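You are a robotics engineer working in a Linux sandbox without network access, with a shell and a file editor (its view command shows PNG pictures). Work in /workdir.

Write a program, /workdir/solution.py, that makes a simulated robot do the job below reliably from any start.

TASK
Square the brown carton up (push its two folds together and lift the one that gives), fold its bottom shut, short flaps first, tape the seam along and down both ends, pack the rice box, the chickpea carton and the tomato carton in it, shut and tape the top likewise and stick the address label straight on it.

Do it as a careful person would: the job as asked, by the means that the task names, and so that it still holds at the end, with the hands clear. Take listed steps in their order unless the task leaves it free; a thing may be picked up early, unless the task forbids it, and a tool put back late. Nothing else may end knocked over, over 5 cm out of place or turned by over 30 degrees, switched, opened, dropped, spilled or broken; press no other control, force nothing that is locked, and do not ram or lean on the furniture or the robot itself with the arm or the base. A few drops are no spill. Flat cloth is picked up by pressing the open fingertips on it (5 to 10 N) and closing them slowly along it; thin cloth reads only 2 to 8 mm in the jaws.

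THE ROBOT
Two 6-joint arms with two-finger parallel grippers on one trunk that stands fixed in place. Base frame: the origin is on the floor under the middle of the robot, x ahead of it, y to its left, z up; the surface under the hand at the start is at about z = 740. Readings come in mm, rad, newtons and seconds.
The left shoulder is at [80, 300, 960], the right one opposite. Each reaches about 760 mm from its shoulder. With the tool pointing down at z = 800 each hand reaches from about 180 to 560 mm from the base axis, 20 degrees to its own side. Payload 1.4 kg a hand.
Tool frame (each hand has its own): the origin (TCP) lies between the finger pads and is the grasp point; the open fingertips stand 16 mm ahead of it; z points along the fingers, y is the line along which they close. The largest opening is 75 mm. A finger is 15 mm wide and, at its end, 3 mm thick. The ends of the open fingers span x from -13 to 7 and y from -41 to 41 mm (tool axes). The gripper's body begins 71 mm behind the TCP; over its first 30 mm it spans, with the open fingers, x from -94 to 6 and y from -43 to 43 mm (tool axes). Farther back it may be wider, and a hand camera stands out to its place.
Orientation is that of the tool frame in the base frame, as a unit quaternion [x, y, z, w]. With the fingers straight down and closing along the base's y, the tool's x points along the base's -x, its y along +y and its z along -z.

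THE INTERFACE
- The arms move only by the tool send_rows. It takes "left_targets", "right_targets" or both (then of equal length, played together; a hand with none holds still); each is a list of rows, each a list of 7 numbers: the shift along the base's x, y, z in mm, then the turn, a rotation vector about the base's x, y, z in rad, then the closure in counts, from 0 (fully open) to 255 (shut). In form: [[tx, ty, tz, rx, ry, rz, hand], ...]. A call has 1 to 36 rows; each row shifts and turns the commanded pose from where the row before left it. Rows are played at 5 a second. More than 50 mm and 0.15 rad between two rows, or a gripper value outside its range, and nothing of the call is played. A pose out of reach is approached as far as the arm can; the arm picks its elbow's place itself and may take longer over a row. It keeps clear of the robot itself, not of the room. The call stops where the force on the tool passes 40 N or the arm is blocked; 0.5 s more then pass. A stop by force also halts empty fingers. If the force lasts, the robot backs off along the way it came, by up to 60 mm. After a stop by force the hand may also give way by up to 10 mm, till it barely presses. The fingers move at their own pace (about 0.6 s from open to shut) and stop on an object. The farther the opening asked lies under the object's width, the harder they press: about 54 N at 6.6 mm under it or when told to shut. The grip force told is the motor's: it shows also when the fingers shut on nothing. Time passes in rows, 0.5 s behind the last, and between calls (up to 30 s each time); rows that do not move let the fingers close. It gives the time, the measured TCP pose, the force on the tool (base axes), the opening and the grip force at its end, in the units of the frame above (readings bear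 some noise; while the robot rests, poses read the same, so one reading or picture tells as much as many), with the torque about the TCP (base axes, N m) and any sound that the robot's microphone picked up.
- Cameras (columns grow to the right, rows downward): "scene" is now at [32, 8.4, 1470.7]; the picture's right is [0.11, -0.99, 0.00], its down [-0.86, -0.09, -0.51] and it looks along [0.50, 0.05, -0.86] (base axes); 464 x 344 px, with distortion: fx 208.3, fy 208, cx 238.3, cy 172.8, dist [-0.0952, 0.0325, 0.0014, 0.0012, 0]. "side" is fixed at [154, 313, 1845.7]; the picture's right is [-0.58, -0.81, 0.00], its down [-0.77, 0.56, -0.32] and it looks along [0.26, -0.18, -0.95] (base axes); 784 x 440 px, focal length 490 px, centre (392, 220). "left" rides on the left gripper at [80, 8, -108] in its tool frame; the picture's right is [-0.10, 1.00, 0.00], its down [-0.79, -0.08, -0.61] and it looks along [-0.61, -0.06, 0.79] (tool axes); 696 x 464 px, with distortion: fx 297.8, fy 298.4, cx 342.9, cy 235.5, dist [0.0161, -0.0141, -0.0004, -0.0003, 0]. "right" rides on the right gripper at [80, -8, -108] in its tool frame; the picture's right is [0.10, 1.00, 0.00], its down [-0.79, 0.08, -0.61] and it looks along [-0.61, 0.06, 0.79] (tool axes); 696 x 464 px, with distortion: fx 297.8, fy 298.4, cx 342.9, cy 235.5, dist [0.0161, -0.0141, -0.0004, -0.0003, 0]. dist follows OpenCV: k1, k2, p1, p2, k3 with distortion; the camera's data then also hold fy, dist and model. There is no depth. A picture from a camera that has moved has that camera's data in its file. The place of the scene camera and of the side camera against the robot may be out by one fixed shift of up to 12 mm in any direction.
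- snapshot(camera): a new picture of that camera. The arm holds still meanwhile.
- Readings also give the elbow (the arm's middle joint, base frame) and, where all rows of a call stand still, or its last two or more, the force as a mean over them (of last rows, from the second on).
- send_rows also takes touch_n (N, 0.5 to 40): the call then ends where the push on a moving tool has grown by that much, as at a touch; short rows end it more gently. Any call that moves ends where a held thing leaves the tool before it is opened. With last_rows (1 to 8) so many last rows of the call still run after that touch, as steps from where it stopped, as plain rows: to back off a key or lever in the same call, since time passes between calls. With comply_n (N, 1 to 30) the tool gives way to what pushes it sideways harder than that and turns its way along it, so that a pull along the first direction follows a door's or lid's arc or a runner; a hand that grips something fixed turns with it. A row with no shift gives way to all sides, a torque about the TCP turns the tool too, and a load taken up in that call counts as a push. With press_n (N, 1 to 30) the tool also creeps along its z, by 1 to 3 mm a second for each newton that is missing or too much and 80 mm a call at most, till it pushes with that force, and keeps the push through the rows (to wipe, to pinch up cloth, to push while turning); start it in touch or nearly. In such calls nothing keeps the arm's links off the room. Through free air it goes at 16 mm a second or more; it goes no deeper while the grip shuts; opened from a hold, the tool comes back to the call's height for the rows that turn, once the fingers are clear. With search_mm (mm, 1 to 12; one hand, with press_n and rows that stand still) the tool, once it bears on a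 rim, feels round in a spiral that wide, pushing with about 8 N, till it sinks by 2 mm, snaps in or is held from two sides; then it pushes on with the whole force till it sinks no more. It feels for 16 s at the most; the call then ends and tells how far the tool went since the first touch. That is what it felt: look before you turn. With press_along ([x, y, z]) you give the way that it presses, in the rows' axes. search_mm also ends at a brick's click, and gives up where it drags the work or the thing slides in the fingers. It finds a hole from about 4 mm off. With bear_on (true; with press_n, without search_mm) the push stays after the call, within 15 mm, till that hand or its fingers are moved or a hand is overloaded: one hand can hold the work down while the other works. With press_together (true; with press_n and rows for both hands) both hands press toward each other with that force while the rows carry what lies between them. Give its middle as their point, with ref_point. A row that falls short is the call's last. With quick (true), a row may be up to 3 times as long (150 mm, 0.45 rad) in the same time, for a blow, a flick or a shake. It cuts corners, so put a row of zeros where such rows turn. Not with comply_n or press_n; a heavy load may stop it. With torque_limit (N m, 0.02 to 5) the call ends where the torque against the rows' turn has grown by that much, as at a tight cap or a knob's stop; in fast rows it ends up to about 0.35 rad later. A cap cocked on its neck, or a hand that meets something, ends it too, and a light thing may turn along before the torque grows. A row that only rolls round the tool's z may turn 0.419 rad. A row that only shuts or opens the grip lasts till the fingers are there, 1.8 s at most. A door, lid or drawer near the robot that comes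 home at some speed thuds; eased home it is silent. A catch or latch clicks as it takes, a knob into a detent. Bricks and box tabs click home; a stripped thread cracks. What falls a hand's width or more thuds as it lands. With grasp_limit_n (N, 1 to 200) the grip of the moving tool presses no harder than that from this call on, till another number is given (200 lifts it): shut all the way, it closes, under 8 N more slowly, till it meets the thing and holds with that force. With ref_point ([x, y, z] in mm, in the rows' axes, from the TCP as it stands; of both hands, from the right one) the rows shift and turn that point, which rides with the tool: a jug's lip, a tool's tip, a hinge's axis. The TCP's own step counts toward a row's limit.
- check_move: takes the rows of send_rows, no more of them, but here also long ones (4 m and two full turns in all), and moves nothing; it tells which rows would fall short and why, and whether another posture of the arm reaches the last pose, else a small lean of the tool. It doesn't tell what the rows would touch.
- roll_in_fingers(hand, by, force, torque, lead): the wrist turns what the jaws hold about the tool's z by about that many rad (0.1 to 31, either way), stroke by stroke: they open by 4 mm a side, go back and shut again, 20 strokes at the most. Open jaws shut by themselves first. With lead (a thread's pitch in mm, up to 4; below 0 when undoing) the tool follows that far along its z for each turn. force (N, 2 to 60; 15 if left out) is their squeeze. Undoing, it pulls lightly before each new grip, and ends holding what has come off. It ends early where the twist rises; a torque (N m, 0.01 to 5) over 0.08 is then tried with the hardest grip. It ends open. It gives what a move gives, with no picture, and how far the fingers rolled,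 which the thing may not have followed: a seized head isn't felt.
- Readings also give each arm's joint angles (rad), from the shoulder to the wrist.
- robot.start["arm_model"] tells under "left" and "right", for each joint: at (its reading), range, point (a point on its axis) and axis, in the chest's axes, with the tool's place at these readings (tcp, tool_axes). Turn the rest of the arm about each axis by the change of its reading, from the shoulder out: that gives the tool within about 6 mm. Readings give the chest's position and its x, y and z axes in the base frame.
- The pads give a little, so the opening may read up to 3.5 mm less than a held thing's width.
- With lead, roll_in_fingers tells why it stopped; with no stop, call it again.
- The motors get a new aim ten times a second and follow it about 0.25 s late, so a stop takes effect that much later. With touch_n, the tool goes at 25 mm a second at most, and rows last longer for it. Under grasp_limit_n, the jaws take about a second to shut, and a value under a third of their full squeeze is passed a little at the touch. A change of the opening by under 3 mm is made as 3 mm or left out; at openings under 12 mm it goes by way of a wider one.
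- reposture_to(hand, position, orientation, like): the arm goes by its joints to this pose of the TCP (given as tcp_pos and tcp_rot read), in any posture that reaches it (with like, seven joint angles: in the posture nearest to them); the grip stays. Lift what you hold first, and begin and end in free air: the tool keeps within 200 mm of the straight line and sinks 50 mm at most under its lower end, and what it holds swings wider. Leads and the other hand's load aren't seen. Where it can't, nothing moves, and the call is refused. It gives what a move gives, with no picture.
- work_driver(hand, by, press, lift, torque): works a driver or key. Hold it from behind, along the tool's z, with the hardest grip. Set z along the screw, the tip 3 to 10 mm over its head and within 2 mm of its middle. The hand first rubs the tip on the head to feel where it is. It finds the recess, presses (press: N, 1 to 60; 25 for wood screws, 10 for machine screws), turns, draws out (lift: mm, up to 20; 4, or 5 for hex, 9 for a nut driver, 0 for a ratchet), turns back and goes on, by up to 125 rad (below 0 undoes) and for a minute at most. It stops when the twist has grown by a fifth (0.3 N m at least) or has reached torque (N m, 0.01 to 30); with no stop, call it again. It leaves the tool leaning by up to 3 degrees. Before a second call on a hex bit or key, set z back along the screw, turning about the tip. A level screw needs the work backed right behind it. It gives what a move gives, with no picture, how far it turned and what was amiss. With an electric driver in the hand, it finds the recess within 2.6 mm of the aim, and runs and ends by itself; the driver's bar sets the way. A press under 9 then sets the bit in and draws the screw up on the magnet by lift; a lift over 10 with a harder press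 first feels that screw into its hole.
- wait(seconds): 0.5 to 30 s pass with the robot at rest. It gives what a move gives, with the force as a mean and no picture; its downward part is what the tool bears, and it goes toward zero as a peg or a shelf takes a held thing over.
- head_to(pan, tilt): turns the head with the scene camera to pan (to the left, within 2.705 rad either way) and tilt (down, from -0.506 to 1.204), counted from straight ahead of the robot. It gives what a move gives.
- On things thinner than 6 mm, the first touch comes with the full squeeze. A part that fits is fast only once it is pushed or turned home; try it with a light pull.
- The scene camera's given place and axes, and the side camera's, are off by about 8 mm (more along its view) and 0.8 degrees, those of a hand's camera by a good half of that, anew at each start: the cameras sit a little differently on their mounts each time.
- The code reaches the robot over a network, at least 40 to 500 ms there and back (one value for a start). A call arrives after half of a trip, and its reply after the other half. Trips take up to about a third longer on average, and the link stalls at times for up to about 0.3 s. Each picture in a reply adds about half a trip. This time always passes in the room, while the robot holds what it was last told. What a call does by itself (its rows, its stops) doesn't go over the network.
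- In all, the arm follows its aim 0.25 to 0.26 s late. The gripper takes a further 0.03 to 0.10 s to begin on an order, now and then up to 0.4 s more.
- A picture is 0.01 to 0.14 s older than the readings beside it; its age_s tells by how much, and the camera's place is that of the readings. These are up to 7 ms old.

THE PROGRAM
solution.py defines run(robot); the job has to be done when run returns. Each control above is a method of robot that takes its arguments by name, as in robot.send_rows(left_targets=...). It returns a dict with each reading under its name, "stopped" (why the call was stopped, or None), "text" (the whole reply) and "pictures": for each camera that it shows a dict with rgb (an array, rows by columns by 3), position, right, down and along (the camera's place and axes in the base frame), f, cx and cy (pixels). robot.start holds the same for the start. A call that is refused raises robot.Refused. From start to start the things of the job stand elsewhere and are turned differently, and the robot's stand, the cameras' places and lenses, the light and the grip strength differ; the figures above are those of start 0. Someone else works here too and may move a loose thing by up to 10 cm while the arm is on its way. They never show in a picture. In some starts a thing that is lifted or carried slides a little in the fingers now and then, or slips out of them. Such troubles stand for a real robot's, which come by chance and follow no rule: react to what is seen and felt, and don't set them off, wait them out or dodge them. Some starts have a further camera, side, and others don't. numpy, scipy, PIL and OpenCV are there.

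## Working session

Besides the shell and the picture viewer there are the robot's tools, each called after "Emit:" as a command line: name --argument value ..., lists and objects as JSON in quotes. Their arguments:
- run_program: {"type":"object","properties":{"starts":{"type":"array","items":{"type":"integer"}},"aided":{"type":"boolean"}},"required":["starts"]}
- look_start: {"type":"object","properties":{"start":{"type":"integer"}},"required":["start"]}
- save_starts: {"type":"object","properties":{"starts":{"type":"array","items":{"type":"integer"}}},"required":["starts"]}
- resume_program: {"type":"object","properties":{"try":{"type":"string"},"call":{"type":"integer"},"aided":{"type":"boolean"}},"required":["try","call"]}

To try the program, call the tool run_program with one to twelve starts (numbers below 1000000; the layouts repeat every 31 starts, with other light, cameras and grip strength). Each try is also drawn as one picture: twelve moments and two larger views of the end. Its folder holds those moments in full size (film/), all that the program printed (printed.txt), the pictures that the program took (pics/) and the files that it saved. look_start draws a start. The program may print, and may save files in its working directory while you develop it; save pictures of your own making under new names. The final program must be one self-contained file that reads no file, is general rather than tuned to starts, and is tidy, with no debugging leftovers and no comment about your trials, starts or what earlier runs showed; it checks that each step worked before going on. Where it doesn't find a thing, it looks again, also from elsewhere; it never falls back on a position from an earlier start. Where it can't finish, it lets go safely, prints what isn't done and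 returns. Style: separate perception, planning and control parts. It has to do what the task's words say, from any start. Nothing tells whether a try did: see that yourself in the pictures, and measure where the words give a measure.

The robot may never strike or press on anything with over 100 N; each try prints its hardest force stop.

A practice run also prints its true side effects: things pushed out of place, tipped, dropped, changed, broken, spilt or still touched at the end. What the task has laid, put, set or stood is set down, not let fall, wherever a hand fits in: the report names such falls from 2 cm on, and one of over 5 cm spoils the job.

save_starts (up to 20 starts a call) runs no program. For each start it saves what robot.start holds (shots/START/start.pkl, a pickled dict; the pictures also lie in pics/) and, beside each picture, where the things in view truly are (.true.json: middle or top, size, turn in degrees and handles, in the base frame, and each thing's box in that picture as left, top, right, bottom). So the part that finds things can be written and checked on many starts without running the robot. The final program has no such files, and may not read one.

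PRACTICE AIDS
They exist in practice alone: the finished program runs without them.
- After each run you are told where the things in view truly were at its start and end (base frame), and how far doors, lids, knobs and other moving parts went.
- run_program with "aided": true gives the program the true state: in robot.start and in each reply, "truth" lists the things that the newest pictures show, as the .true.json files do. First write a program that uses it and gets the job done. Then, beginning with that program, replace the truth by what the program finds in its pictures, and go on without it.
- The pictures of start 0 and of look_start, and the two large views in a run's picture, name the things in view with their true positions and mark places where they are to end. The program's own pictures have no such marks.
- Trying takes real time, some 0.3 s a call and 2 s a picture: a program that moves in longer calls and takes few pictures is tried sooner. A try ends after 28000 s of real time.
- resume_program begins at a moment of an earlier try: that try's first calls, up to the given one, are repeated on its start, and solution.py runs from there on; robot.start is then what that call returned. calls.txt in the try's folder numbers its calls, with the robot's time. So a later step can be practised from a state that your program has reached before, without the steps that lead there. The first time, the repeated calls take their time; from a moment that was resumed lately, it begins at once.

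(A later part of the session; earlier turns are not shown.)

```bash
cd /workdir && cat src/00_base.py src/12_things.py
```

```text
import contextlib
import copy
import itertools

import cv2
import numpy as np
from scipy.sparse.csgraph import dijkstra
from scipy.spatial.transform import Rotation as Rot

HANDS = ("left", "right")
SIDE = {"left": 1.0, "right": -1.0}
EX, EY, EZ = np.eye(3)
TABLE = 740.0
TIP = np.array([1.0, 0.0, 16.0])  # the fingertips in the tool frame


class Failure(Exception):
    """A step that could not be finished."""


class Dropped(Failure):
    """What a hand held has left it."""


def vec(*a):
    return np.array(a, float)


def unit(v):
    v = np.asarray(v, float)
    return v / np.linalg.norm(v)


def turn(axis, deg):
    """Rotation matrix about an axis."""
    return Rot.from_rotvec(unit(axis) * np.radians(deg)).as_matrix()


def frame(z, y):
    """Tool orientation with the fingers along z, closing as nearly as can be along y."""
    z = unit(z)
    y = unit(np.asarray(y, float) - z * np.dot(y, z))
    return np.column_stack([np.cross(y, z), y, z])


def frame_zx(z, x):
    """Tool orientation with the fingers along z and the camera's side towards x."""
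    return frame(z, np.cross(z, x))


def rotvec(R):
    return Rot.from_matrix(R).as_rotvec()


def pose_of(x):
    """A pose from a shift in mm and a rotation vector in degrees."""
    return np.asarray(x[:3], float), Rot.from_rotvec(np.radians(x[3:6])).as_matrix()


def wrap(deg, period=360.0):
    return (deg + period / 2) % period - period / 2


class ArmModel:
    """Closed-form kinematics of one arm, elbow up."""
    RANGE = np.array([[-2.583, 2.583], [-1.536, 2.059], [0.035, 3.054],
                      [-1.536, 1.536], [0.035, 3.107], [-2.059, 2.059]])
    UPPER, FORE, BEND = 264.0, float(np.hypot(245.0, 60.0)), float(np.arctan2(60.0, 245.0))
    SPRING = np.array([330.0, 330.0, 330.0, 13.5, 13.3, 9.5])  # N m per rad

    def __init__(self, hand):
        self.base = vec(60.0, 300.0 * SIDE[hand], 960.0)

    def solve(self, p, R):
        """Joint angles, and the least distance to a joint's end (rad; below 0: out of reach)."""
        x, z = R[:, 0], R[:, 2]
        wrist = p - 166.3 * z - 44.0 * x
        d = wrist - self.base
        q1 = np.arctan2(d[1], d[0])
        r, t = vec(np.cos(q1), np.sin(q1), 0), vec(-np.sin(q1), np.cos(q1), 0)
        pitch = np.arctan2(z @ r, z[2]) % (2 * np.pi)
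        a = np.sin(pitch) * r + np.cos(pitch) * EZ
        q5 = np.pi / 2 + np.arcsin(np.clip(z @ t, -1, 1))
        x0 = np.cos(pitch) * r - np.sin(pitch) * EZ
        q6 = np.arctan2(-x0 @ R[:, 1], x0 @ x)
        j4 = wrist - 74.0 * a
        shoulder = self.base + 20.0 * r
        e = j4 - shoulder
        dist = np.linalg.norm(e)
        c = (dist ** 2 - self.UPPER ** 2 - self.FORE ** 2) / (2 * self.UPPER * self.FORE)
        bend = np.arccos(np.clip(c, -1, 1))
        q2 = np.arctan2(e @ r, e[2]) - np.arctan2(self.FORE * np.sin(bend), self.UPPER + self.FORE * np.cos(bend))
        q3 = bend + self.BEND
        q = vec(q1, q2, q3, pitch - q2 - q3, q5, q6)
        margin = min(np.min(q - self.RANGE[:, 0]), np.min(self.RANGE[:, 1] - q),
                     (self.UPPER + self.FORE - 3 - dist) / 100.0)
        return q, margin

    def margin(self, p, R):
        return self.solve(p, R)[1]

    def links(self, q):
        """Tool position and orientation, elbow, fourth joint and wrist at joint angles (any leading shape)."""
        q = np.moveaxis(np.asarray(q, float), -1, 0)[..., None]
        r, t = np.cos(q[0]) * EX + np.sin(q[0]) * EY, np.cos(q[0]) * EY - np.sin(q[0]) * EX
        along = lambda angle: np.sin(angle) * r + np.cos(angle) * EZ
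        elbow = self.base + 20 * r + self.UPPER * along(q[1])
        j4 = elbow + self.FORE * along(q[1] + q[2] - self.BEND)
        a, b = along(q[1] + q[2] + q[3]), along(q[1] + q[2] + q[3] + np.pi / 2)
        wrist = j4 + 74 * a
        z, c = np.sin(q[4]) * a - np.cos(q[4]) * t, np.cos(q[4]) * a + np.sin(q[4]) * t
        x, y = np.cos(q[5]) * b + np.sin(q[5]) * c, np.cos(q[5]) * c - np.sin(q[5]) * b
        return wrist + 166.3 * z + 44 * x, np.stack([x, y, z], -1), elbow, j4, wrist

    def place(self, q):
        """The tool pose at these joint angles."""
        return self.links(q)[:2]

    def joints(self, pose):
        return np.clip(self.solve(*pose[:2])[0], self.RANGE[:, 0], self.RANGE[:, 1])

    def pushing(self, p, R, loads):
        """The pose to command so that the soft arm, at (p, R), exerts forces at points of the tool frame."""
        if not loads:
            return p, R
        q = self.solve(p, R)[0]
        ps, Rs = self.place(q + np.vstack([np.zeros(6), np.eye(6) * 1e-5]))
        torque = np.zeros(6)
        for force, local in loads:
            points = ps + Rs @ np.asarray(local, float)
            torque += (points[1:] - points[0]) @ force / 1e-2
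        p1, R1 = self.place(q + torque / self.SPRING)
        return p + p1 - ps[0], R1 @ Rs[0].T @ R


# ---------------------------------------------------------------- planning: the things of the job

RICE, CHICKPEA, TOMATO, GUN, FEEDER = "rice box", "chickpea carton", "tomato carton", "tape gun", "label feeder"
ITEMS = {RICE: (135, 56, 40), CHICKPEA: (125, 56, 42), TOMATO: (95, 54, 38)}
HAND_FOR = {RICE: "left", CHICKPEA: "left", TOMATO: "right", GUN: "right"}

# The gun's frame, as it lies: x to its nose, z up, the origin in the middle of its outline.
GUN_PARTS = [Box((-89, -17, 0), (128, 26, 36)), Box((36, 7.5, 0), (104, 104, 58)), Box((112, -30, 0), (82, 62, 58))]
GUN_HEIGHT, GUN_WEIGHT, GUN_MASS_CENTRE = 29.0, 4.4, vec(20, 0, 0)
ROLLER, ROLLER_RADIUS = vec(141.5, -50.5, 0), 12.0

# The feeder in the frame of the label that lies on it: y away from the label's free end.
LABEL = (76.0, 114.0)
FEEDER_HEIGHT = 75.0
FEEDER_PARTS = [Box((0, 26, -37.5), (120, 118, 75)), Box((0, 0, 0), LABEL + (3,))]


class Carton:
    """The carton's measures and where it is. Its frame: x along the seams, y from its top to its bottom."""
    LENGTH, WIDTH, BOARD, FLAP = 240.0, 170.0, 3.5, 85.0
    SHORT_HINGE, LONG_HINGE, END = 47.0, 50.5, 123.5

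    SPREAD, CREASED, BENT, FOLDED = -38.0, 92.0, 40.0, 50.0  # the angles to which flaps spring back

    def __init__(self, xy, psi, tip=0.0, flat=False, shut=0, short=0.0, long=(0.0, 0.0), skew=0.0):
        """psi: heading of its x. tip: 0 on its side, 90 bottom up, 270 upright. shut: how many of its ends are taped.
        short, long: how far the upper flaps are folded in, of the long ones the near one first.
        skew: how far the end walls lean to the right while it lies on its side."""
        self.psi, self.tip, self.flat, self.shut, self.short, self.long = psi, tip, flat, shut, short, long
        self.may_lean = tip == 0 and not flat
        self.skew = skew * self.may_lean
        self.folded = min(long) > 0
        self.left = turn(EZ, psi)[:, 0]
        self.ahead = np.cross(self.left, EZ)
        self.axes = turn(EZ, psi) @ turn(EX, tip)
        flaps = [self.BOARD / 2 if shut > k else 60.0 if self.folded and shut == k else self.FLAP for k in (0, 1)]
        bottom, top = self.LONG_HINGE + vec(*flaps)
        if flat:
            self.local = Box((-self.WIDTH / 2, 0, 0), (self.LENGTH + self.WIDTH, bottom + top, 14))
        else:
            self.local = Box((0, (bottom - top) / 2, 0),
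                             (self.LENGTH + 2 * self.BOARD, bottom + top, self.WIDTH + 2 * self.BOARD))
        self.centre = vec(xy[0], xy[1], TABLE - np.min(self.local.corners() @ self.axes[2]))
        self.pose = self.centre, self.axes
        self.box = self.local.moved(self.pose)
        self.rim = self.centre[2] + self.LONG_HINGE + self.BOARD / 2  # the upper face when it stands shut

    def but(self, **changes):
        return Carton(**{**dict(xy=self.centre, psi=self.psi, tip=self.tip, flat=self.flat, shut=self.shut,
                                short=self.short, long=self.long, skew=self.skew), **changes})

    def taped(self):
        return self.but(shut=1 if self.tip == 90 else 2, short=0.0, long=(0.0, 0.0))

    def untaped(self):
        return self.but(shut=0 if self.tip == 90 else 1, short=self.CREASED, long=(self.FOLDED,) * 2)

    def distance(self, other):
        """How far a corner lies at most from that of the carton in another place."""
        return np.linalg.norm(self.box.corners() - other.box.corners(), axis=1).max()

    def point(self, left, ahead, height):
        """A point by its offsets from the carton's middle and its height in the base frame."""
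        return self.centre * vec(1, 1, 0) + self.left * left + self.ahead * ahead + EZ * height

    def offsets(self, point):
        """How far a point lies to the left of the middle of the upper face, ahead of it and over it."""
        d = point - self.point(0, 0, self.rim)
        return vec(d @ self.left, d @ self.ahead, d[2])

    def parts(self):
        overhang = Box(self.box.centre - self.left * self.overhang(self.WIDTH), 2 * self.box.half, self.box.axes)
        return [self.box] + [overhang] * self.may_lean + [self.short_flap(side, self.short) for side in (1, -1) if self.short < 0]

    def overhang(self, height):
        return max(height * np.sin(np.radians(self.skew)), 0.0)

    def solids(self):
        """The corners of its convex parts."""
        if self.flat:
            return [Box(self.point(-self.WIDTH / 2, 0, TABLE + 4), (2 * self.local.half[0] + 3, 2 * self.local.half[1], 8), self.psi).corners()]
        if (self.tip, self.shut) in ((90, 0), (270, 1)):
            flaps = [self.short_flap(side, self.short) for side in (1, -1)] + list(map(self.long_flap, (-1, 1), self.long))
            return [part.corners() for part in [self.body()] + flaps]
        corners = self.box.corners()
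        return [corners + (corners[:, 2:] - TABLE) * (turn(self.ahead, self.skew) @ EZ - EZ)]

    def body(self):
        """All of the standing carton that is below its upper flaps."""
        height = self.rim - TABLE
        return Box(self.point(0, 0, TABLE + height / 2), 2 * self.local.half * vec(1, 0, 0) + vec(0, self.WIDTH + 7, height), self.psi)

    def inside(self):
        return Box(self.point(0, 0, TABLE + 30), (self.LENGTH, self.WIDTH, 50), self.psi)

    def on_long_flap(self, away, angle, along, out):
        """A point of the upper far (away = 1) or near (away = -1) long flap when that is folded in by the angle."""
        up = EZ * np.cos(np.radians(angle)) - self.ahead * away * np.sin(np.radians(angle))
        return self.point(along, away * self.WIDTH / 2, self.rim - self.BOARD / 2) + up * out

    def on_short_flap(self, side, angle, across, out):
        """A point of the upper left (side = 1) or right (side = -1) short flap when that is folded in by the angle."""
        up = EZ * np.cos(np.radians(angle)) - self.left * side * np.sin(np.radians(angle))
        return self.point(side * self.LENGTH / 2, across, self.rim - 1.5 * self.BOARD) + up * out

    def short_flap(self, side, angle):
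        return Box(self.on_short_flap(side, angle, 0, self.FLAP / 2), (self.BOARD, self.WIDTH, self.FLAP),
                   turn(self.ahead, side * angle) @ turn(EZ, self.psi))

    def shell(self):
        """The walls and the flaps of the open carton."""
        height = 2 * self.LONG_HINGE
        return [part for k in (1, -1) for part in (
            Box(self.point(0, k * (self.WIDTH + self.BOARD) / 2, self.centre[2] + self.FLAP / 2),
                (self.LENGTH, self.BOARD, height + self.FLAP), self.psi),
            Box(self.point(k * (self.LENGTH + self.BOARD) / 2, 0, self.centre[2]), (self.BOARD, self.WIDTH, height), self.psi),
            self.short_flap(k, self.short))]

    def long_flap(self, away, angle):
        return Box(self.on_long_flap(away, angle, 0, self.FLAP / 2), (self.LENGTH, self.BOARD, self.FLAP),
                   turn(self.left, -away * angle) @ turn(EZ, self.psi))


class Room:
    """Where everything is believed to be."""
    FIXED = [Box((800, 0, TABLE - 100), (1200, 2400, 200)), Box((0, 0, 850), (320, 830, 84)),
             Box((0, 0, 1200), (70, 70, 700)), Box((60, 300, 930), (110, 110, 130)), Box((60, -300, 930), (110, 110, 130))]

    def __init__(self):
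        self.poses = {}
        self.sizes = dict(ITEMS)  # length, width and height as each item lies
        self.carton = None
        self.edge = 250.0  # the table's front

    def imagined(self, carton, *without):
        """The room as it would be with that carton and without the named things."""
        room = copy.copy(self)
        room.carton, room.poses = carton, {name: pose for name, pose in self.poses.items() if name not in without}
        return room

    @property
    def carton_in_way(self):
        return self.carton is not None and not self.carton.flat

    def parts(self, name):
        return {GUN: GUN_PARTS, FEEDER: FEEDER_PARTS}.get(name) or [Box((0, 0, 0), self.sizes[name])]

    def boxes(self, *without):
        """The obstacles but for the named ones."""
        found = [part.moved(pose) for name, pose in self.poses.items() if name not in without for part in self.parts(name)]
        if "carton" not in without:
            found += self.carton.parts() if self.carton else [Box((600, 0, TABLE), (800, 1600, 160))]
        back = Box((self.edge + 600, -50, TABLE + 200), (400, 560, 400))
        return found + [back] + self.FIXED[("table" in without):]

    def lay_on_side(self, name):
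        length, width, height = self.sizes[name]
        self.sizes[name], self.poses[name] = (length, height, width), raised(self.poses[name], (width - height) / 2)

    def spheres(self, name, pose):
        return np.vstack([part.moved(pose).spheres() for part in self.parts(name)])
```

```bash
cd /workdir && cat src/15_plans.py
```

```text
# ---------------------------------------------------------------- planning: grasps, places and paths

def fitness(hand, poses, opening, boxes, held=NOTHING):
    """1 for poses well within reach and clear of the boxes, 0 or less for those that are not."""
    margin = reach(hand, poses) / 0.2
    if margin <= 0:
        return margin
    return min(1.0, margin, clearance(spheres_at(hand, poses, opening, held), boxes) / 25)


class Plan:
    """fit: the lowest score among the choices made; the plan can be played if that is above zero.
    A plan for the carton has paths for both hands, which begin in free air with the fingers at its opening."""
    fit, opening = 1.0, 0.0

    def choose(self, candidates, score):
        top, choice = max(((score(c), c) for c in candidates), key=lambda pair: pair[0])
        self.fit = min(self.fit, top)
        return choice

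    def checked(self):
        print('    plan', type(self).__name__, round(self.fit, 2))  # DEV
        if self.fit <= 0:
            raise Failure("no way found for " + type(self).__name__.lower())
        return self


def fittest(plans, enough=0.7):
    """The first plan that fits well, or else the best."""
    tried = []
    for plan in plans:
        if plan.fit >= enough:
            return plan
        tried.append(plan)
    return max(tried, key=lambda plan: plan.fit)


def between(start, goal, k):
    """The carton on its way from one rest to another."""
    return start.but(xy=start.centre + (goal.centre - start.centre) * k, psi=start.psi + (goal.psi - start.psi) * k,
                     tip=start.tip + (goal.tip - start.tip) * k)


def leaning(hand, point, lean):
    """A tool orientation that points down, leaning away from the arm's shoulder."""
    return turn(EZ, heading(point - ARM[hand].base)) @ turn(EY, -lean) @ frame(-EZ, EY)


def along_seam(hand, carton, tilt, lean):
    """A tool that comes from its own end of the carton, tilted from upright, with the camera outward."""
    outward = carton.left * SIDE[hand]
    return turn(carton.left, -lean) @ frame_zx(-EZ - outward * np.tan(np.radians(tilt)), outward)


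def pressed(pose, force):
    """A waypoint at which the fingertips push down."""
    return pose[0], pose[1], [(-EZ * force, TIP)]


# ---- things in one hand

def grasp_from_above(point, lean, yaw=0):
    """A tool pose in a lying thing's frame that closes across the thing's y; with no yaw the camera is towards -x."""
    return np.array(point, float), turn(EZ, yaw) @ turn(EY, -lean) @ frame(-EZ, EY)


TAPING_GRASP = grasp_from_above((-45, -17, -5), 0, 180)


def grasps_of(room, name):
    if name == GUN:
        return [grasp_from_above((-80, -17, -3), lean) for lean in (10, 20, 30, 0)] + [TAPING_GRASP]
    return [grasp_from_above((0, 0, room.sizes[name][2] / 2 - 8), lean, yaw) for lean in (5, 15, 25, 35) for yaw in (0, 180)]


def grasp_fitness(room, name, pose, grasp):
    tool = compose(pose, grasp)
    others = room.boxes(name, "table") if room.carton_in_way else room.boxes(name, "table", "carton")
    return fitness(HAND_FOR[name], [tool, raised(tool, 60)], 75, others)


def best_fitness(room, name, pose, grasps):
    return max(grasp_fitness(room, name, pose, grasp) for grasp in grasps)


class Taking(Plan):
    def __init__(self, room, name, grasp):
        self.grasp, self.fit = grasp, grasp_fitness(room, name, room.poses[name], grasp)


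class Moving(Plan):
    """A grasp that serves both where a thing is and where it is to go."""

    def __init__(self, room, name, place):
        self.place = place
        self.grasp = self.choose(grasps_of(room, name), lambda g: min(
            grasp_fitness(room, name, pose, g) for pose in (room.poses[name], place)))


def working_grasps(room, name):
    """The grasps by which a thing can do its part."""
    if name == GUN:
        return [TAPING_GRASP]
    upright = room.imagined(Carton((450, 0), 90, tip=270, shut=1, short=Carton.SPREAD))
    return [option[1] for option in Packing.options(upright, name) if option[0] > 0.65]


def parking(room, name, working, keep_clear, for_now=False):
    """The move to the nearest place that is clear of some spheres and where a working grasp is easy, or for now any."""
    now, hand, others = room.poses[name], HAND_FOR[name], room.boxes(name, "table")
    taking = best_fitness(room, name, now, grasps_of(room, name))
    if taking <= 0.05:
        raise Failure("the %s is out of reach" % name)
    places = [(vec(x, SIDE[hand] * y, now[0][2]), turn(EZ, yaw)) for x in range(280, 660, 20) for y in range(240, 740, 20)
              for yaw in range(-180, 180, 15)]
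    places.sort(key=lambda p: np.linalg.norm(p[0] - now[0]) + 30 * np.linalg.norm(p[1] - now[1]))
    makeshift = [(0.3, grasps_of(room, name), 25), (0.15, grasps_of(room, name), 14)]
    for least, wanted, gap in [(0.7, working, 25), (0.3, working, 25)] + makeshift * for_now:
        for place in places:
            parts = [part.moved(place) for part in room.parts(name)]
            if parts[len(parts) // 2].corners()[:, 0].min() < room.edge + 10:
                continue
            grasps = [g for g in wanted if reach(hand, [compose(place, g)]) > 0.2 * least]
            if not grasps or clearance(keep_clear, parts) < gap or clearance(room.spheres(name, place), others) < gap + 10:
                continue
            if best_fitness(room, name, place, grasps) > least:
                plan = Moving(room, name, place)
                if plan.fit > min(least, taking) / 2:
                    return plan
    raise Failure("no free place for the " + name)


class Fetching(Plan):
    """Fingertips pressed on top of a thing slide it to where it can be grasped, by a wanted grasp if that can be."""
    PUSH, PULL = 12.0, 7.0

    def __init__(self, room, name, wanted):
        hand, (p, R), part = HAND_FOR[name], room.poses[name], room.parts(name)[name == GUN]
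        top, others = p + R @ (part.centre + EZ * part.half[2]), room.boxes(name, "table")
        lying = room.spheres(name, (p, R))

        def worth(shift):
            gap = clearance(lying + np.append(shift, 0) * vec(0.4, 0.7, 1)[:, None, None], others)
            if gap < min(10, clearance(lying, others)) or top[0] + shift[0] < room.edge + 90:
                return -1.0
            return min(0.7, gap / 60 + 0.3, max(best_fitness(room, name, (p + shift, R), wanted), best_fitness(
                room, name, (p + shift, R), grasps_of(room, name)) / 2)) - np.linalg.norm(shift) / 2000

        def path(choice):
            tool = leaning(hand, top, choice[0]) @ turn(EZ, choice[1])
            return [tool_at(tool, top + shift * k) for k in (0, 0.2, 0.6, 1.1)]

        shift = self.choose([turn(EZ, a) @ EX * d for a in range(90, 271, 15) for d in range(60, 320, 30)], worth)
        self.pull = unit(shift) * self.PULL - EZ * self.PUSH
        self.path = path(self.choose(itertools.product(range(0, 60, 5), (-90, 0, 90)), lambda c: min(0.6, fitness(
            hand, path(c) + [raised(path(c)[0], 50)], 0, others)) - c[0] / 300 + abs(c[1]) / 9000))


# ---- opening the carton

class Dragging(Plan):
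    """Two fingertips pressed on the flat carton slide it over the table; it stays behind them a little."""
    LAG = 12.0

    def __init__(self, room, goal):
        way = [between(room.carton, goal, k) for k in np.linspace(0, 1 + self.LAG / room.carton.distance(goal), 6)]
        boxes, self.paths = room.boxes("table", "carton"), {}
        for hand, spots in (("left", (70, 95, 40)), ("right", (-240, -265, -200))):
            def path(choice):
                points = [c.point(choice[0], -choice[1], TABLE + 12) for c in way]
                poses = [tool_at(leaning(hand, p, choice[2]), p) for p in points]
                return [raised(poses[0], 50)] + poses + [raised(poses[-1], 60)]

            self.paths[hand] = path(self.choose(itertools.product(spots, (0, 20, 35), (5, 12, 20)),
                                                lambda c: fitness(hand, path(c), 0, boxes) - c[2] / 200))


class Squaring(Plan):
    """Fingertip paths that raise the flat carton: the left tip at the fold that stays down, the right at the other."""
    OUTSIDE, BEYOND = 25.0, 139.0

    def __init__(self, room):
        self.carton = room.carton
        boxes = room.boxes("table", "carton")

        def score(hand, **choice):
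            vars(self).update(choice)
            return fitness(hand, self.sweep(hand), 0, boxes)

        self.lean = self.choose((15, 20, 8), lambda c: score("left", lean=c))
        self.swing = self.choose(range(0, 60, 5), lambda c: score("right", swing=c))
        self.paths = {hand: self.sweep(hand) for hand in HANDS}

    def tool(self, hand, tilt):
        c = self.carton
        R = turn(c.ahead, -SIDE[hand] * tilt)
        R = R @ turn(c.left, -self.lean) if hand == "left" else turn(EZ, -self.swing) @ R
        return R @ frame(-EZ, c.left)

    def spoke(self, angle):
        """The direction of the end walls when the carton is open by that angle."""
        return EZ * np.sin(np.radians(angle)) - self.carton.left * np.cos(np.radians(angle))

    def fold(self, hand, angle):
        c = self.carton
        low = c.point(c.LENGTH / 2, 0, TABLE)
        return low if hand == "left" else low - c.left * c.LENGTH + self.spoke(angle) * c.WIDTH + EZ * c.BOARD

    def at(self, hand, angle):
        tilts = (36, 36, 45, 45) if hand == "left" else (45, 55, 55, 45)
        return tool_at(self.tool(hand, np.interp(angle, (0, 30, 90, 120), tilts)), self.fold(hand, angle))

    def outside(self, hand):
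        """Where a fingertip comes down to the table."""
        point = self.fold(hand, 0) + self.carton.left * SIDE[hand] * self.OUTSIDE
        return tool_at(self.at(hand, 0)[1], vec(point[0], point[1], TABLE))

    def squeezing(self, hand, drift, angle, force):
        """A waypoint at which the fingertips push the folds together. drift: where the fold was felt, less where it was seen."""
        line = unit(self.fold("left", angle) - self.fold("right", angle))
        p, R = self.at(hand, angle)
        if hand == "left":
            return p + drift, R, [(-line * vec(1, 1, 0) * force - EZ * (2 + 0.15 * force), TIP)]
        return p + drift - EZ * min(angle, 6), R, [(line * force, TIP)]

    def span(self, angle):
        return np.linalg.norm(self.fold("left", angle) - self.fold("right", angle))

    def bending(self, drift, angle, force, back=0.0):
        """A waypoint at which the right fingertips alone bend the walls past square, so that they stay square."""
        p, R = self.at("right", angle)
        return p + drift + self.spoke(angle) * back, R, [(-(self.spoke(angle) + EZ) / 2 * force, TIP)]

    def sweep(self, hand):
        return [raised(self.outside(hand), 60), self.outside(hand)] + \
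               [self.at(hand, a) for a in (0, 30, 60, 90) + (() if hand == "left" else (self.BEYOND,))]


# ---- the carton between both hands

class Clamping(Plan):
    """A way of holding the carton between both hands by its end walls, and the poses of the line between them."""
    OUTSIDE, LIFT, overhang = 26.0, 14.0, 0.0

    @property
    def paths(self):
        return {hand: [self.at(hand, self.ends[0], gap) for gap in (self.OUTSIDE + 12 + self.overhang * (hand == "right"), 8)]
                for hand in HANDS}

    def at(self, hand, pose, outside=0.0):
        return compose(pose, tool_at(self.tools[hand], EX * SIDE[hand] * (Carton.END + outside)))

    def sweep(self, hand):
        gaps = self.OUTSIDE + self.overhang * (hand == "right"), self.OUTSIDE
        return [self.at(hand, pose) for pose in self.way[::3]] + [self.at(hand, *end) for end in zip(self.ends, gaps)]

    def spheres(self):
        return np.vstack([spheres_at(hand, self.sweep(hand), self.opening).reshape(-1, 4) for hand in HANDS])

    def follow(self, start, goal, spot, steps):
        """The way of a spot of the carton's frame."""
        cartons = [between(start, goal, k) for k in np.linspace(0, 1, steps)]
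        poses = [(c.centre + c.axes @ spot, turn(EZ, c.psi) @ turn(EX, c.tip - start.tip)) for c in cartons]
        self.ends, self.way = (poses[0], poses[-1]), [raised(pose, self.LIFT) for pose in poses]

    def tumble(self, start, goal, spot, steps):
        """The way of a spot from which the carton swings a quarter turn; it comes down rolling over its lowest edge."""
        corners = start.local.corners() * vec(0, 1, 1)
        edge = corners[np.argmin(corners @ between(start, goal, 0.5).axes[2])]
        first, last = (c.centre + c.axes @ edge for c in (start, goal))
        shares, poses = np.linspace(0, 1, steps), []
        for k in shares:
            c = between(start, goal, k)
            poses.append((first + (last - first) * min(1, 2 * k) + c.axes @ (spot - edge),
                          turn(EZ, c.psi) @ turn(EX, min(110 * k, 75))))
        self.ends = poses[0], poses[-1]
        self.way = [raised(pose, np.interp(k, (0, 0.35, 0.6, 1), (14, 24, 6, 4))) for k, pose in zip(shares, poses)]


class Standing(Clamping):
    """Open fingers keep the carton square while they stand it bottom up."""
    opening, force, SPLAY = 60.0, 10.0, 14.0

    def __init__(self, room, goal):
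        start, boxes, self.tools = room.carton, room.boxes("carton"), {}
        self.goal, self.overhang = goal, start.overhang(150)

        def score(choice):
            back = turn(EX, choice[0]) @ EZ
            self.follow(start, goal, EZ * choice[1], 19)
            for h in HANDS:
                self.tools[h] = frame_zx(-SIDE[h] * EX + back * np.tan(np.radians(self.SPLAY)), -back)
            return min(fitness(h, self.sweep(h), self.opening, boxes) for h in HANDS) - choice[1] / 400

        score(self.choose(itertools.product(range(85, 125, 5), (0, 20, 40)), score))


class Carrying(Clamping):
    """Closed fingertips carry the braced carton. They hold it where it hangs the way it is to be set down."""
    SPOTS = {(90, 180): (-8, -62), (180, 270): (-36, 0), (90, 90): (10, 0), (180, 180): (-13, -30), (270, 270): (-10, 0)}

    def __init__(self, room, goal):
        start, boxes, self.tools = room.carton, room.boxes("carton"), {}
        self.goal, self.force = goal, 6.0 if all(name in room.poses for name in ITEMS) else 10.0
        spot = vec(0, *self.SPOTS[start.tip, goal.tip])
        if start.tip == goal.tip:
            self.follow(start, goal, spot, 10)
        else:
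            self.tumble(start, goal, spot, 22)
        for hand in HANDS:
            def score(choice):
                lean, swing = choice
                self.tools[hand] = turn(EZ, swing) @ turn(EX, -lean) @ frame(-EZ - EX * SIDE[hand] * np.tan(np.radians(50)), EX)
                return fitness(hand, self.sweep(hand), 0, boxes) - abs(lean - 30) / 1000 - abs(swing) / 200

            swings = (0, -20, 20) if abs(start.psi - goal.psi) > 20 else (0,)
            score(self.choose(itertools.product(range(0, 110, 10), swings), score))


class Workplace(Plan):
    """A place where the flat carton can be squared and stood up, and the spheres that have to be free for that."""
< truncated lines 324-328 >
...i, skew=18)
        self.flat = side.but(xy=side.centre - side.left * Squaring.OUTSIDE, flat=True)
        self.standing = side.but(xy=(min(xy[0], max(435, room.edge + 92)), xy[1]), tip=90)
        room = room.imagined(room.carton, GUN, *ITEMS)
        plans = Squaring(room.imagined(self.flat)), Standing(room.imagined(side), self.standing)
        lane = np.vstack([between(room.carton, self.flat, k).box.spheres() for k in (0, 0.5, 1)])
        feeder = [part.moved(room.poses[FEEDER]) for part in FEEDER_PARTS]
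        self.fit = min(plans[0].fit, 1.3 * plans[1].fit, Creasing(room.imagined(self.standing), (-22, 90, 170)).fit,
                       clearance(lane, feeder) / 15 + 0.5, (xy[0] - room.edge - 70) / 20)
        sweeps = [spheres_at(hand, plans[0].sweep(hand), 0).reshape(-1, 4) for hand in HANDS] + [plans[1].spheres()]
        self.keep_clear = np.vstack([self.ZONE, lane, np.vstack(sweeps) + vec(0, 0, 0, 10)])


class Turning(Plan):
    """Where the carton stands bottom up, lies on its side and stands upright when it is turned over in two quarters."""
    PLACES = [(x, y) for y in (0, -30, -60, -90) for x in (480, 460, 500, 440, 520, 540)]

    def __init__(self, room, xy):
        x, y = xy
        self.first = room.carton.but(xy=(max(x - 45, room.edge + 80), y), psi=90, tip=90)
        self.side = self.first.but(xy=xy, tip=180)
        self.upright = self.first.but(xy=(x - 50, y), tip=270)
        self.fit = (x - room.edge - 140) / 20
        for start, goal in ((self.first, self.side), (self.side.but(xy=(x + 15, y)), self.upright), (room.carton, self.first)):
            if self.fit > 0:
                self.fit = min(self.fit, Carrying(room.imagined(start), goal).fit)


# ---- flaps

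def short_flap_path(hand, carton, angles, across=0.0):
    """A closed fingertip takes a short flap through these angles."""
    return [tool_at(along_seam(hand, carton, np.interp(angle, (40, 100, 145, 175, 186), (60, 40, 22, 4, -5)), 10 - across / 5),
                    carton.on_short_flap(SIDE[hand], angle, across, 60)) for angle in angles]


class Creasing(Plan):
    """Closed fingertips fold both short flaps in, from the first angle to the last."""
    HOME = (170, 186)  # folded right against the wall, a flap springs back to level

    def __init__(self, room, angles, right_across=0.0):
        self.paths = {"left": short_flap_path("left", room.carton, angles),
                      "right": short_flap_path("right", room.carton, angles, right_across)}
        self.fit = min(fitness(hand, self.paths[hand], 0, room.boxes("carton")) for hand in HANDS)


class Spreading(Plan):
    """Closed fingertips bend both short flaps outward."""

    def __init__(self, room):
        c, self.carton, self.paths = room.carton, room.carton, {}
        for hand in HANDS:
            R = turn(c.ahead, -SIDE[hand] * 12) @ turn(c.left, -18) @ frame(-EZ, c.left)
            poses = [tool_at(R, c.on_short_flap(SIDE[hand], angle, 0, 62)) for angle in np.linspace(30, -80, 8)]
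            self.paths[hand] = [raised(poses[0], 55)] + poses
        self.fit = min(fitness(hand, self.paths[hand], 0, room.boxes("carton")) for hand in HANDS)


class Bending(Plan):
    """The left fingers pinch the end of the near (away = -1) or far (away = 1) long flap and turn it about its hinge.
    Pushed instead, an upright flap would tip the light carton over."""
    opening, ANGLES, DEPTH, OUT = 56.0, (0, 25, 50, 76), 24.0, 58.0

    def __init__(self, room, away):
        self.carton, self.away, boxes = room.carton, away, room.boxes("carton")

        def score(choice):
            self.tilt, self.roll = choice
            return fitness("left", [self.at(a) for a in self.ANGLES] + [self.at(0, 55), self.at(Carton.BENT, 55)],
                           self.opening, boxes) - self.tilt / 300 + self.roll / 50

        score(self.choose(itertools.product((0, 10, 20, 30), (1, -1)), score))
        self.paths = {"left": [self.at(0, 55), self.at(0)]}

    def at(self, angle, back=0.0):
        c = self.carton
        point = c.on_long_flap(self.away, angle, c.LENGTH / 2 - self.DEPTH + back, self.OUT)
        inward = unit(c.on_long_flap(self.away, angle, 0, 0) - c.on_long_flap(self.away, angle, 0, 1))
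        return tool_at(frame_zx(inward * np.tan(np.radians(self.tilt)) - c.left, inward * self.roll), point)


class Folding(Plan):
    """The closed left fingertips push a long flap from an angle on till it is shut."""
    FORCE = 4.5

    def __init__(self, room, away, first, along, holding=None):
        """holding: where the right hand holds a short flap down meanwhile."""
        c = self.carton = room.carton
        self.away, self.angles = away, np.arange(first, 91, 18)
        points = [c.on_long_flap(away, a, along, np.interp(a, (0, 36, 90), (64, 62, 58))) for a in self.angles]
        points = [points[0] - unit(self.push(first)) * gap for gap in (45, 22)] + points + [points[-1] + EZ * 75]
        boxes, opposite = room.boxes("carton"), c.long_flap(-away, c.long[away < 0])

        def path(choice):
            R = along_seam("left", c, choice[0], 0) @ turn(EX, -choice[1]) @ turn(EZ, choice[2])
            return [tool_at(R, point) for point in points]

        def score(choice):
            poses = path(choice)
            margin = reach("left", poses) / 0.3
            if margin <= 0:
                return margin
            s = spheres_at("left", poses, 0)
            palm = s[:, 2 * len(FINGER):]
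            gaps = [clearance(s, boxes), clearance(s[2:], [opposite]), clearance(palm, [c.body()]),
                    *[clearance(palm[k], [c.long_flap(away, a)]) for k, a in enumerate(self.angles, 2)]]
            if holding:
                gaps.append(gap_between(s[:6], spheres_at("right", [holding], 0)).min() / 2)
            return min(1.0, margin, min(gaps) / 25) - 0.3 + 0.3 * poses[0][1][:, 2] @ unit(self.push((first + 90) / 2))

        self.choice = self.choose(itertools.product((15, 30, 45), (-15, 0, 15, 30, 45), (-90, -45, 0, 45, 90)), score)
        poses = path(self.choice)
        self.paths = {"left": poses[:2]}
        self.arc = [pose + ([(self.push(a), TIP)],) for a, pose in zip(self.angles, poses[2:])]

    def push(self, angle):
        return (-self.carton.ahead * self.away * np.cos(np.radians(angle)) - EZ * np.sin(np.radians(angle))) * self.FORCE

    def against(self, pose, force):
        """Waypoints at which the right fingertips, bearing down at a pose, take up the push."""
        return [pose + ([(-self.push(a) * vec(1, 1, 0) - EZ * force, TIP)],) for a in self.angles]


# ---- packing

class Packing(Plan):
    """An item's way over a spread short flap and down to its place near the right end, where the left flap misses it."""
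    PLACES = {RICE: (1, 0), CHICKPEA: (-1, 0), TOMATO: (0, 42)}  # the side of the carton, and the height of what lies below
    ALONG, ACROSS, TILT = -33.0, 42.0, 13.0

    def __init__(self, room, name):
        _, self.grasp, *self.choice = self.choose(
            self.options(room, name), lambda o: min(o[0], grasp_fitness(room, name, room.poses[name], o[1])))

    @classmethod
    def options(cls, room, name):
        """For each grasp: its score in the carton, the grasp, the same with the item's ends not told apart, and a pitch."""
        for lean, back in itertools.product((8, 14, 20, 26), (-15, 0, 12)):
            grasp = grasp_from_above((-back, 0, room.sizes[name][2] / 2 - 6), lean)
            fit, pitch = max((cls.inside(room, name, grasp, pitch) - pitch / 1000, pitch) for pitch in (0, 10, 20, 30))
            yield from ((fit, turned(grasp, yaw), grasp, pitch) for yaw in (0, 180))

    @classmethod
    def way(cls, room, name, grasp, pitch):
        """The tool's poses; near a wall the item tilts so that the hand stays clear."""
        c, side, (away, floor) = room.carton, SIDE[HAND_FOR[name]], cls.PLACES[name]
        poses, over = [], 180 - floor
        for along, across, height, nose in ((side * 190, 0, over, pitch), (side * 50, 0, over - 15, pitch),
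                                            (cls.ALONG, 0.5, 70, pitch / 2), (cls.ALONG, 1, 45, 0), (cls.ALONG, 1, 0, 0)):
            R = turn(c.left, -cls.TILT * across * away) @ turn(EZ, heading(-side * c.left)) @ turn(EY, -nose)
            low = np.min(room.parts(name)[0].corners() @ R[2])
            poses.append(compose((c.point(along, across * away * cls.ACROSS, TABLE + 2 * c.BOARD + floor + height - low), R), grasp))
        return poses

    @classmethod
    def inside(cls, room, name, grasp, pitch):
        hand, way = HAND_FOR[name], cls.way(room, name, grasp, pitch)
        spheres, shell = spheres_at(hand, way, 56), room.carton.shell()
        gaps = clearance(spheres[:3], shell), clearance(spheres[3:], shell[1:3] + shell[4:])
        return min(1.0, reach(hand, way) / 0.25, min(gaps) / 15)


class Filling(Plan):
    """A place where the upright carton can be packed and shut."""
    PLACES = [((x, 0), 90) for x in (420, 435, 450, 470)]

    def __init__(self, room):
        c = self.carton = room.carton
        spread, half_shut = room.imagined(c.but(short=c.SPREAD)), room.imagined(c.but(long=(c.FOLDED, 0.0)))
        self.fit = min(Spreading(room).fit, 1.5 * Folding(half_shut, 1).fit,
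                       *[max(option[0] for option in Packing.options(spread, name)) - 0.1 for name in ITEMS])


def turned(pose, yaw):
    return compose((np.zeros(3), turn(EZ, yaw)), pose)


# ---- tape and label

class Taping(Plan):
    """The gun's roller goes up the right wall, along the seam and down the left wall; the left hand steadies the carton."""
    WALL, TAIL, FIRST_NOSE = Carton.END + ROLLER_RADIUS, 60.0, -18.0
    PLACES = [((462, -112), 95.5), ((480, -100), 98), ((490, -90), 100)]
    ROLLER_IN_TOOL = compose(inverse(TAPING_GRASP), (ROLLER, np.eye(3)))[0]

    def __init__(self, room):
        self.room, self.carton = room, room.carton
        self.offset = vec(-4, 0, 10)  # where the readings put the roller less where it is: along, across, up
        self.gun = room.spheres(GUN, inverse(TAPING_GRASP))
        self.beside = (-self.WALL - 75, TABLE + ROLLER_RADIUS - self.carton.rim, self.FIRST_NOSE)
        self.level, self.hold = self.beyond_gun()
        self.stops = [(-40, 0), (-40, 58), (15, 58), (62, (58 + self.level) / 2), (Carton.END - 14, self.level)]  # along, nose
        first = [self.at(-self.WALL - 20, height, self.FIRST_NOSE) for height in (-self.TAIL, 25)]
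        top = [self.at(along, ROLLER_RADIUS, nose) for along, nose in self.stops]
        self.fit = min(self.fit, fitness("right", first + top, 24, room.boxes("carton", GUN), self.gun),
                       reach("right", [self.at(*self.beside)]) / 0.2,
                       reach("left", [self.on_seam(80, 56), self.on_seam(0, 40)]) / 0.2)

    def at(self, along, height, nose, press=(0, 0)):
        """A waypoint by the roller's place, the nose's angle from straight down, and the push to the left and down."""
        c = self.carton
        u = -EZ * np.cos(np.radians(nose)) - c.left * np.sin(np.radians(nose))
        R = np.column_stack([u, np.cross(-c.ahead, u), -c.ahead])
        gun = tool_at(R, c.point(*(vec(along, 0, c.rim + height) + self.offset)), ROLLER)
        return compose(gun, TAPING_GRASP) + ([(c.left * press[0] - EZ * press[1], self.ROLLER_IN_TOOL)],)

    def roller(self, tool):
        """Where the roller is at a pose of the tool: along, across, up."""
        return self.carton.offsets(tool[0] + tool[1] @ self.ROLLER_IN_TOOL) - self.offset

    def off(self, tool):
        """The tool's pose with the gun drawn away from the carton, wherever it was."""
        along, _, height = self.roller(tool)
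        return tool[0] + self.carton.left * (40 * np.sign(along) if height < 0 else -30) + EZ * 110, tool[1]

    def on_seam(self, height, tilt):
        """The open left fingers, one on each long flap."""
        c = self.carton
        return tool_at(along_seam("left", c, tilt, 0), c.point(50, 0, c.rim + height))

    def beyond_gun(self):
        """The nose's angle at the last corner, and the left fingertips on the far flap with the arm passing over the gun."""
        c, guns = self.carton, {}
        for level in (100, 94, 88, 82, 76):
            last = [self.at(Carton.END - 10, 25, level), self.at(self.WALL + 10, -10, level - 4),
                    self.at(self.WALL + 10, -self.TAIL, level - 16)]
            guns[level] = (spheres_at("right", last, 24, self.gun),
                           fitness("right", last, 24, self.room.boxes("carton", GUN), self.gun))

        def pose(along, swing, lean, roll):
            point = c.point(along, 55, c.rim)
            return tool_at(turn(EZ, swing) @ leaning("left", point, lean) @ turn(EZ, roll), point)

        def score(choice):
            (gun, fit), hold = guns[choice[0]], pose(*choice[1:])
            fit = min(fit, reach("left", [hold, raised(hold, 35)]) / 0.25)
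            if fit <= 0:
                return fit
            s = spheres_at("left", [hold], 0)[0]
            return min(fit, clearance(s[2 * len(FINGER):], [c.body()]) / 20, (gap_between(s, gun).min() - 10) / 45)

        choice = self.choose(itertools.product(guns, (-40, -10, 20), (-20, 0), (25, 32, 39, 46), (45, 90)), score)
        self.choice = choice  # DEV
        return choice[0], pose(*choice[1:])


class Labelling(Plan):
    """The left hand pinches the label's free end and lays it on the near half of the top; the right one presses it down."""
    ACROSS, PITCH, DEPTH = -36.0, 30.0, 15.0

    def __init__(self, room):
        c = self.carton = room.carton
        self.place = c.point(0, self.ACROSS, c.rim), turn(EZ, heading(-c.ahead))

        def score(choice):
            self.pitch, self.roll = choice
            taking = [self.taking(room.poses[FEEDER], *at) for at in ((0, 0), (0, 70), (60, 30))]
            return min(fitness("left", taking, 30, room.boxes(FEEDER)),
                       fitness("left", [self.laying(5), self.laying(90)], 0, room.boxes("carton"))) - self.pitch / 300

        score(self.choose(itertools.product((10, 20, 30, 40), (1, -1)), score))

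    def pinch(self, pitch):
        """The left tool in the label's frame."""
        return tool_at(turn(EX, -pitch) @ frame(EY, EZ * self.roll), EY * (self.DEPTH - LABEL[1] / 2))

    def taking(self, label, back=0.0, height=0.0):
        p, R = compose(label, self.pinch(self.pitch))
        return p - label[1][:, 1] * back + EZ * height, R

    def laying(self, height, back=0.0):
        p, R = compose(self.place, self.pinch(self.PITCH))
        return p + EZ * height + self.carton.left * back, R

    def pressing(self, along, across):
        c = self.carton
        return tool_at(along_seam("right", c, 30, 10), c.point(along, self.ACROSS + across, c.rim))


REST = {h: (vec(230, SIDE[h] * 520, 990), turn(EZ, SIDE[h] * 50) @ frame(vec(0.3, 0, -1), EY)) for h in HANDS}
```

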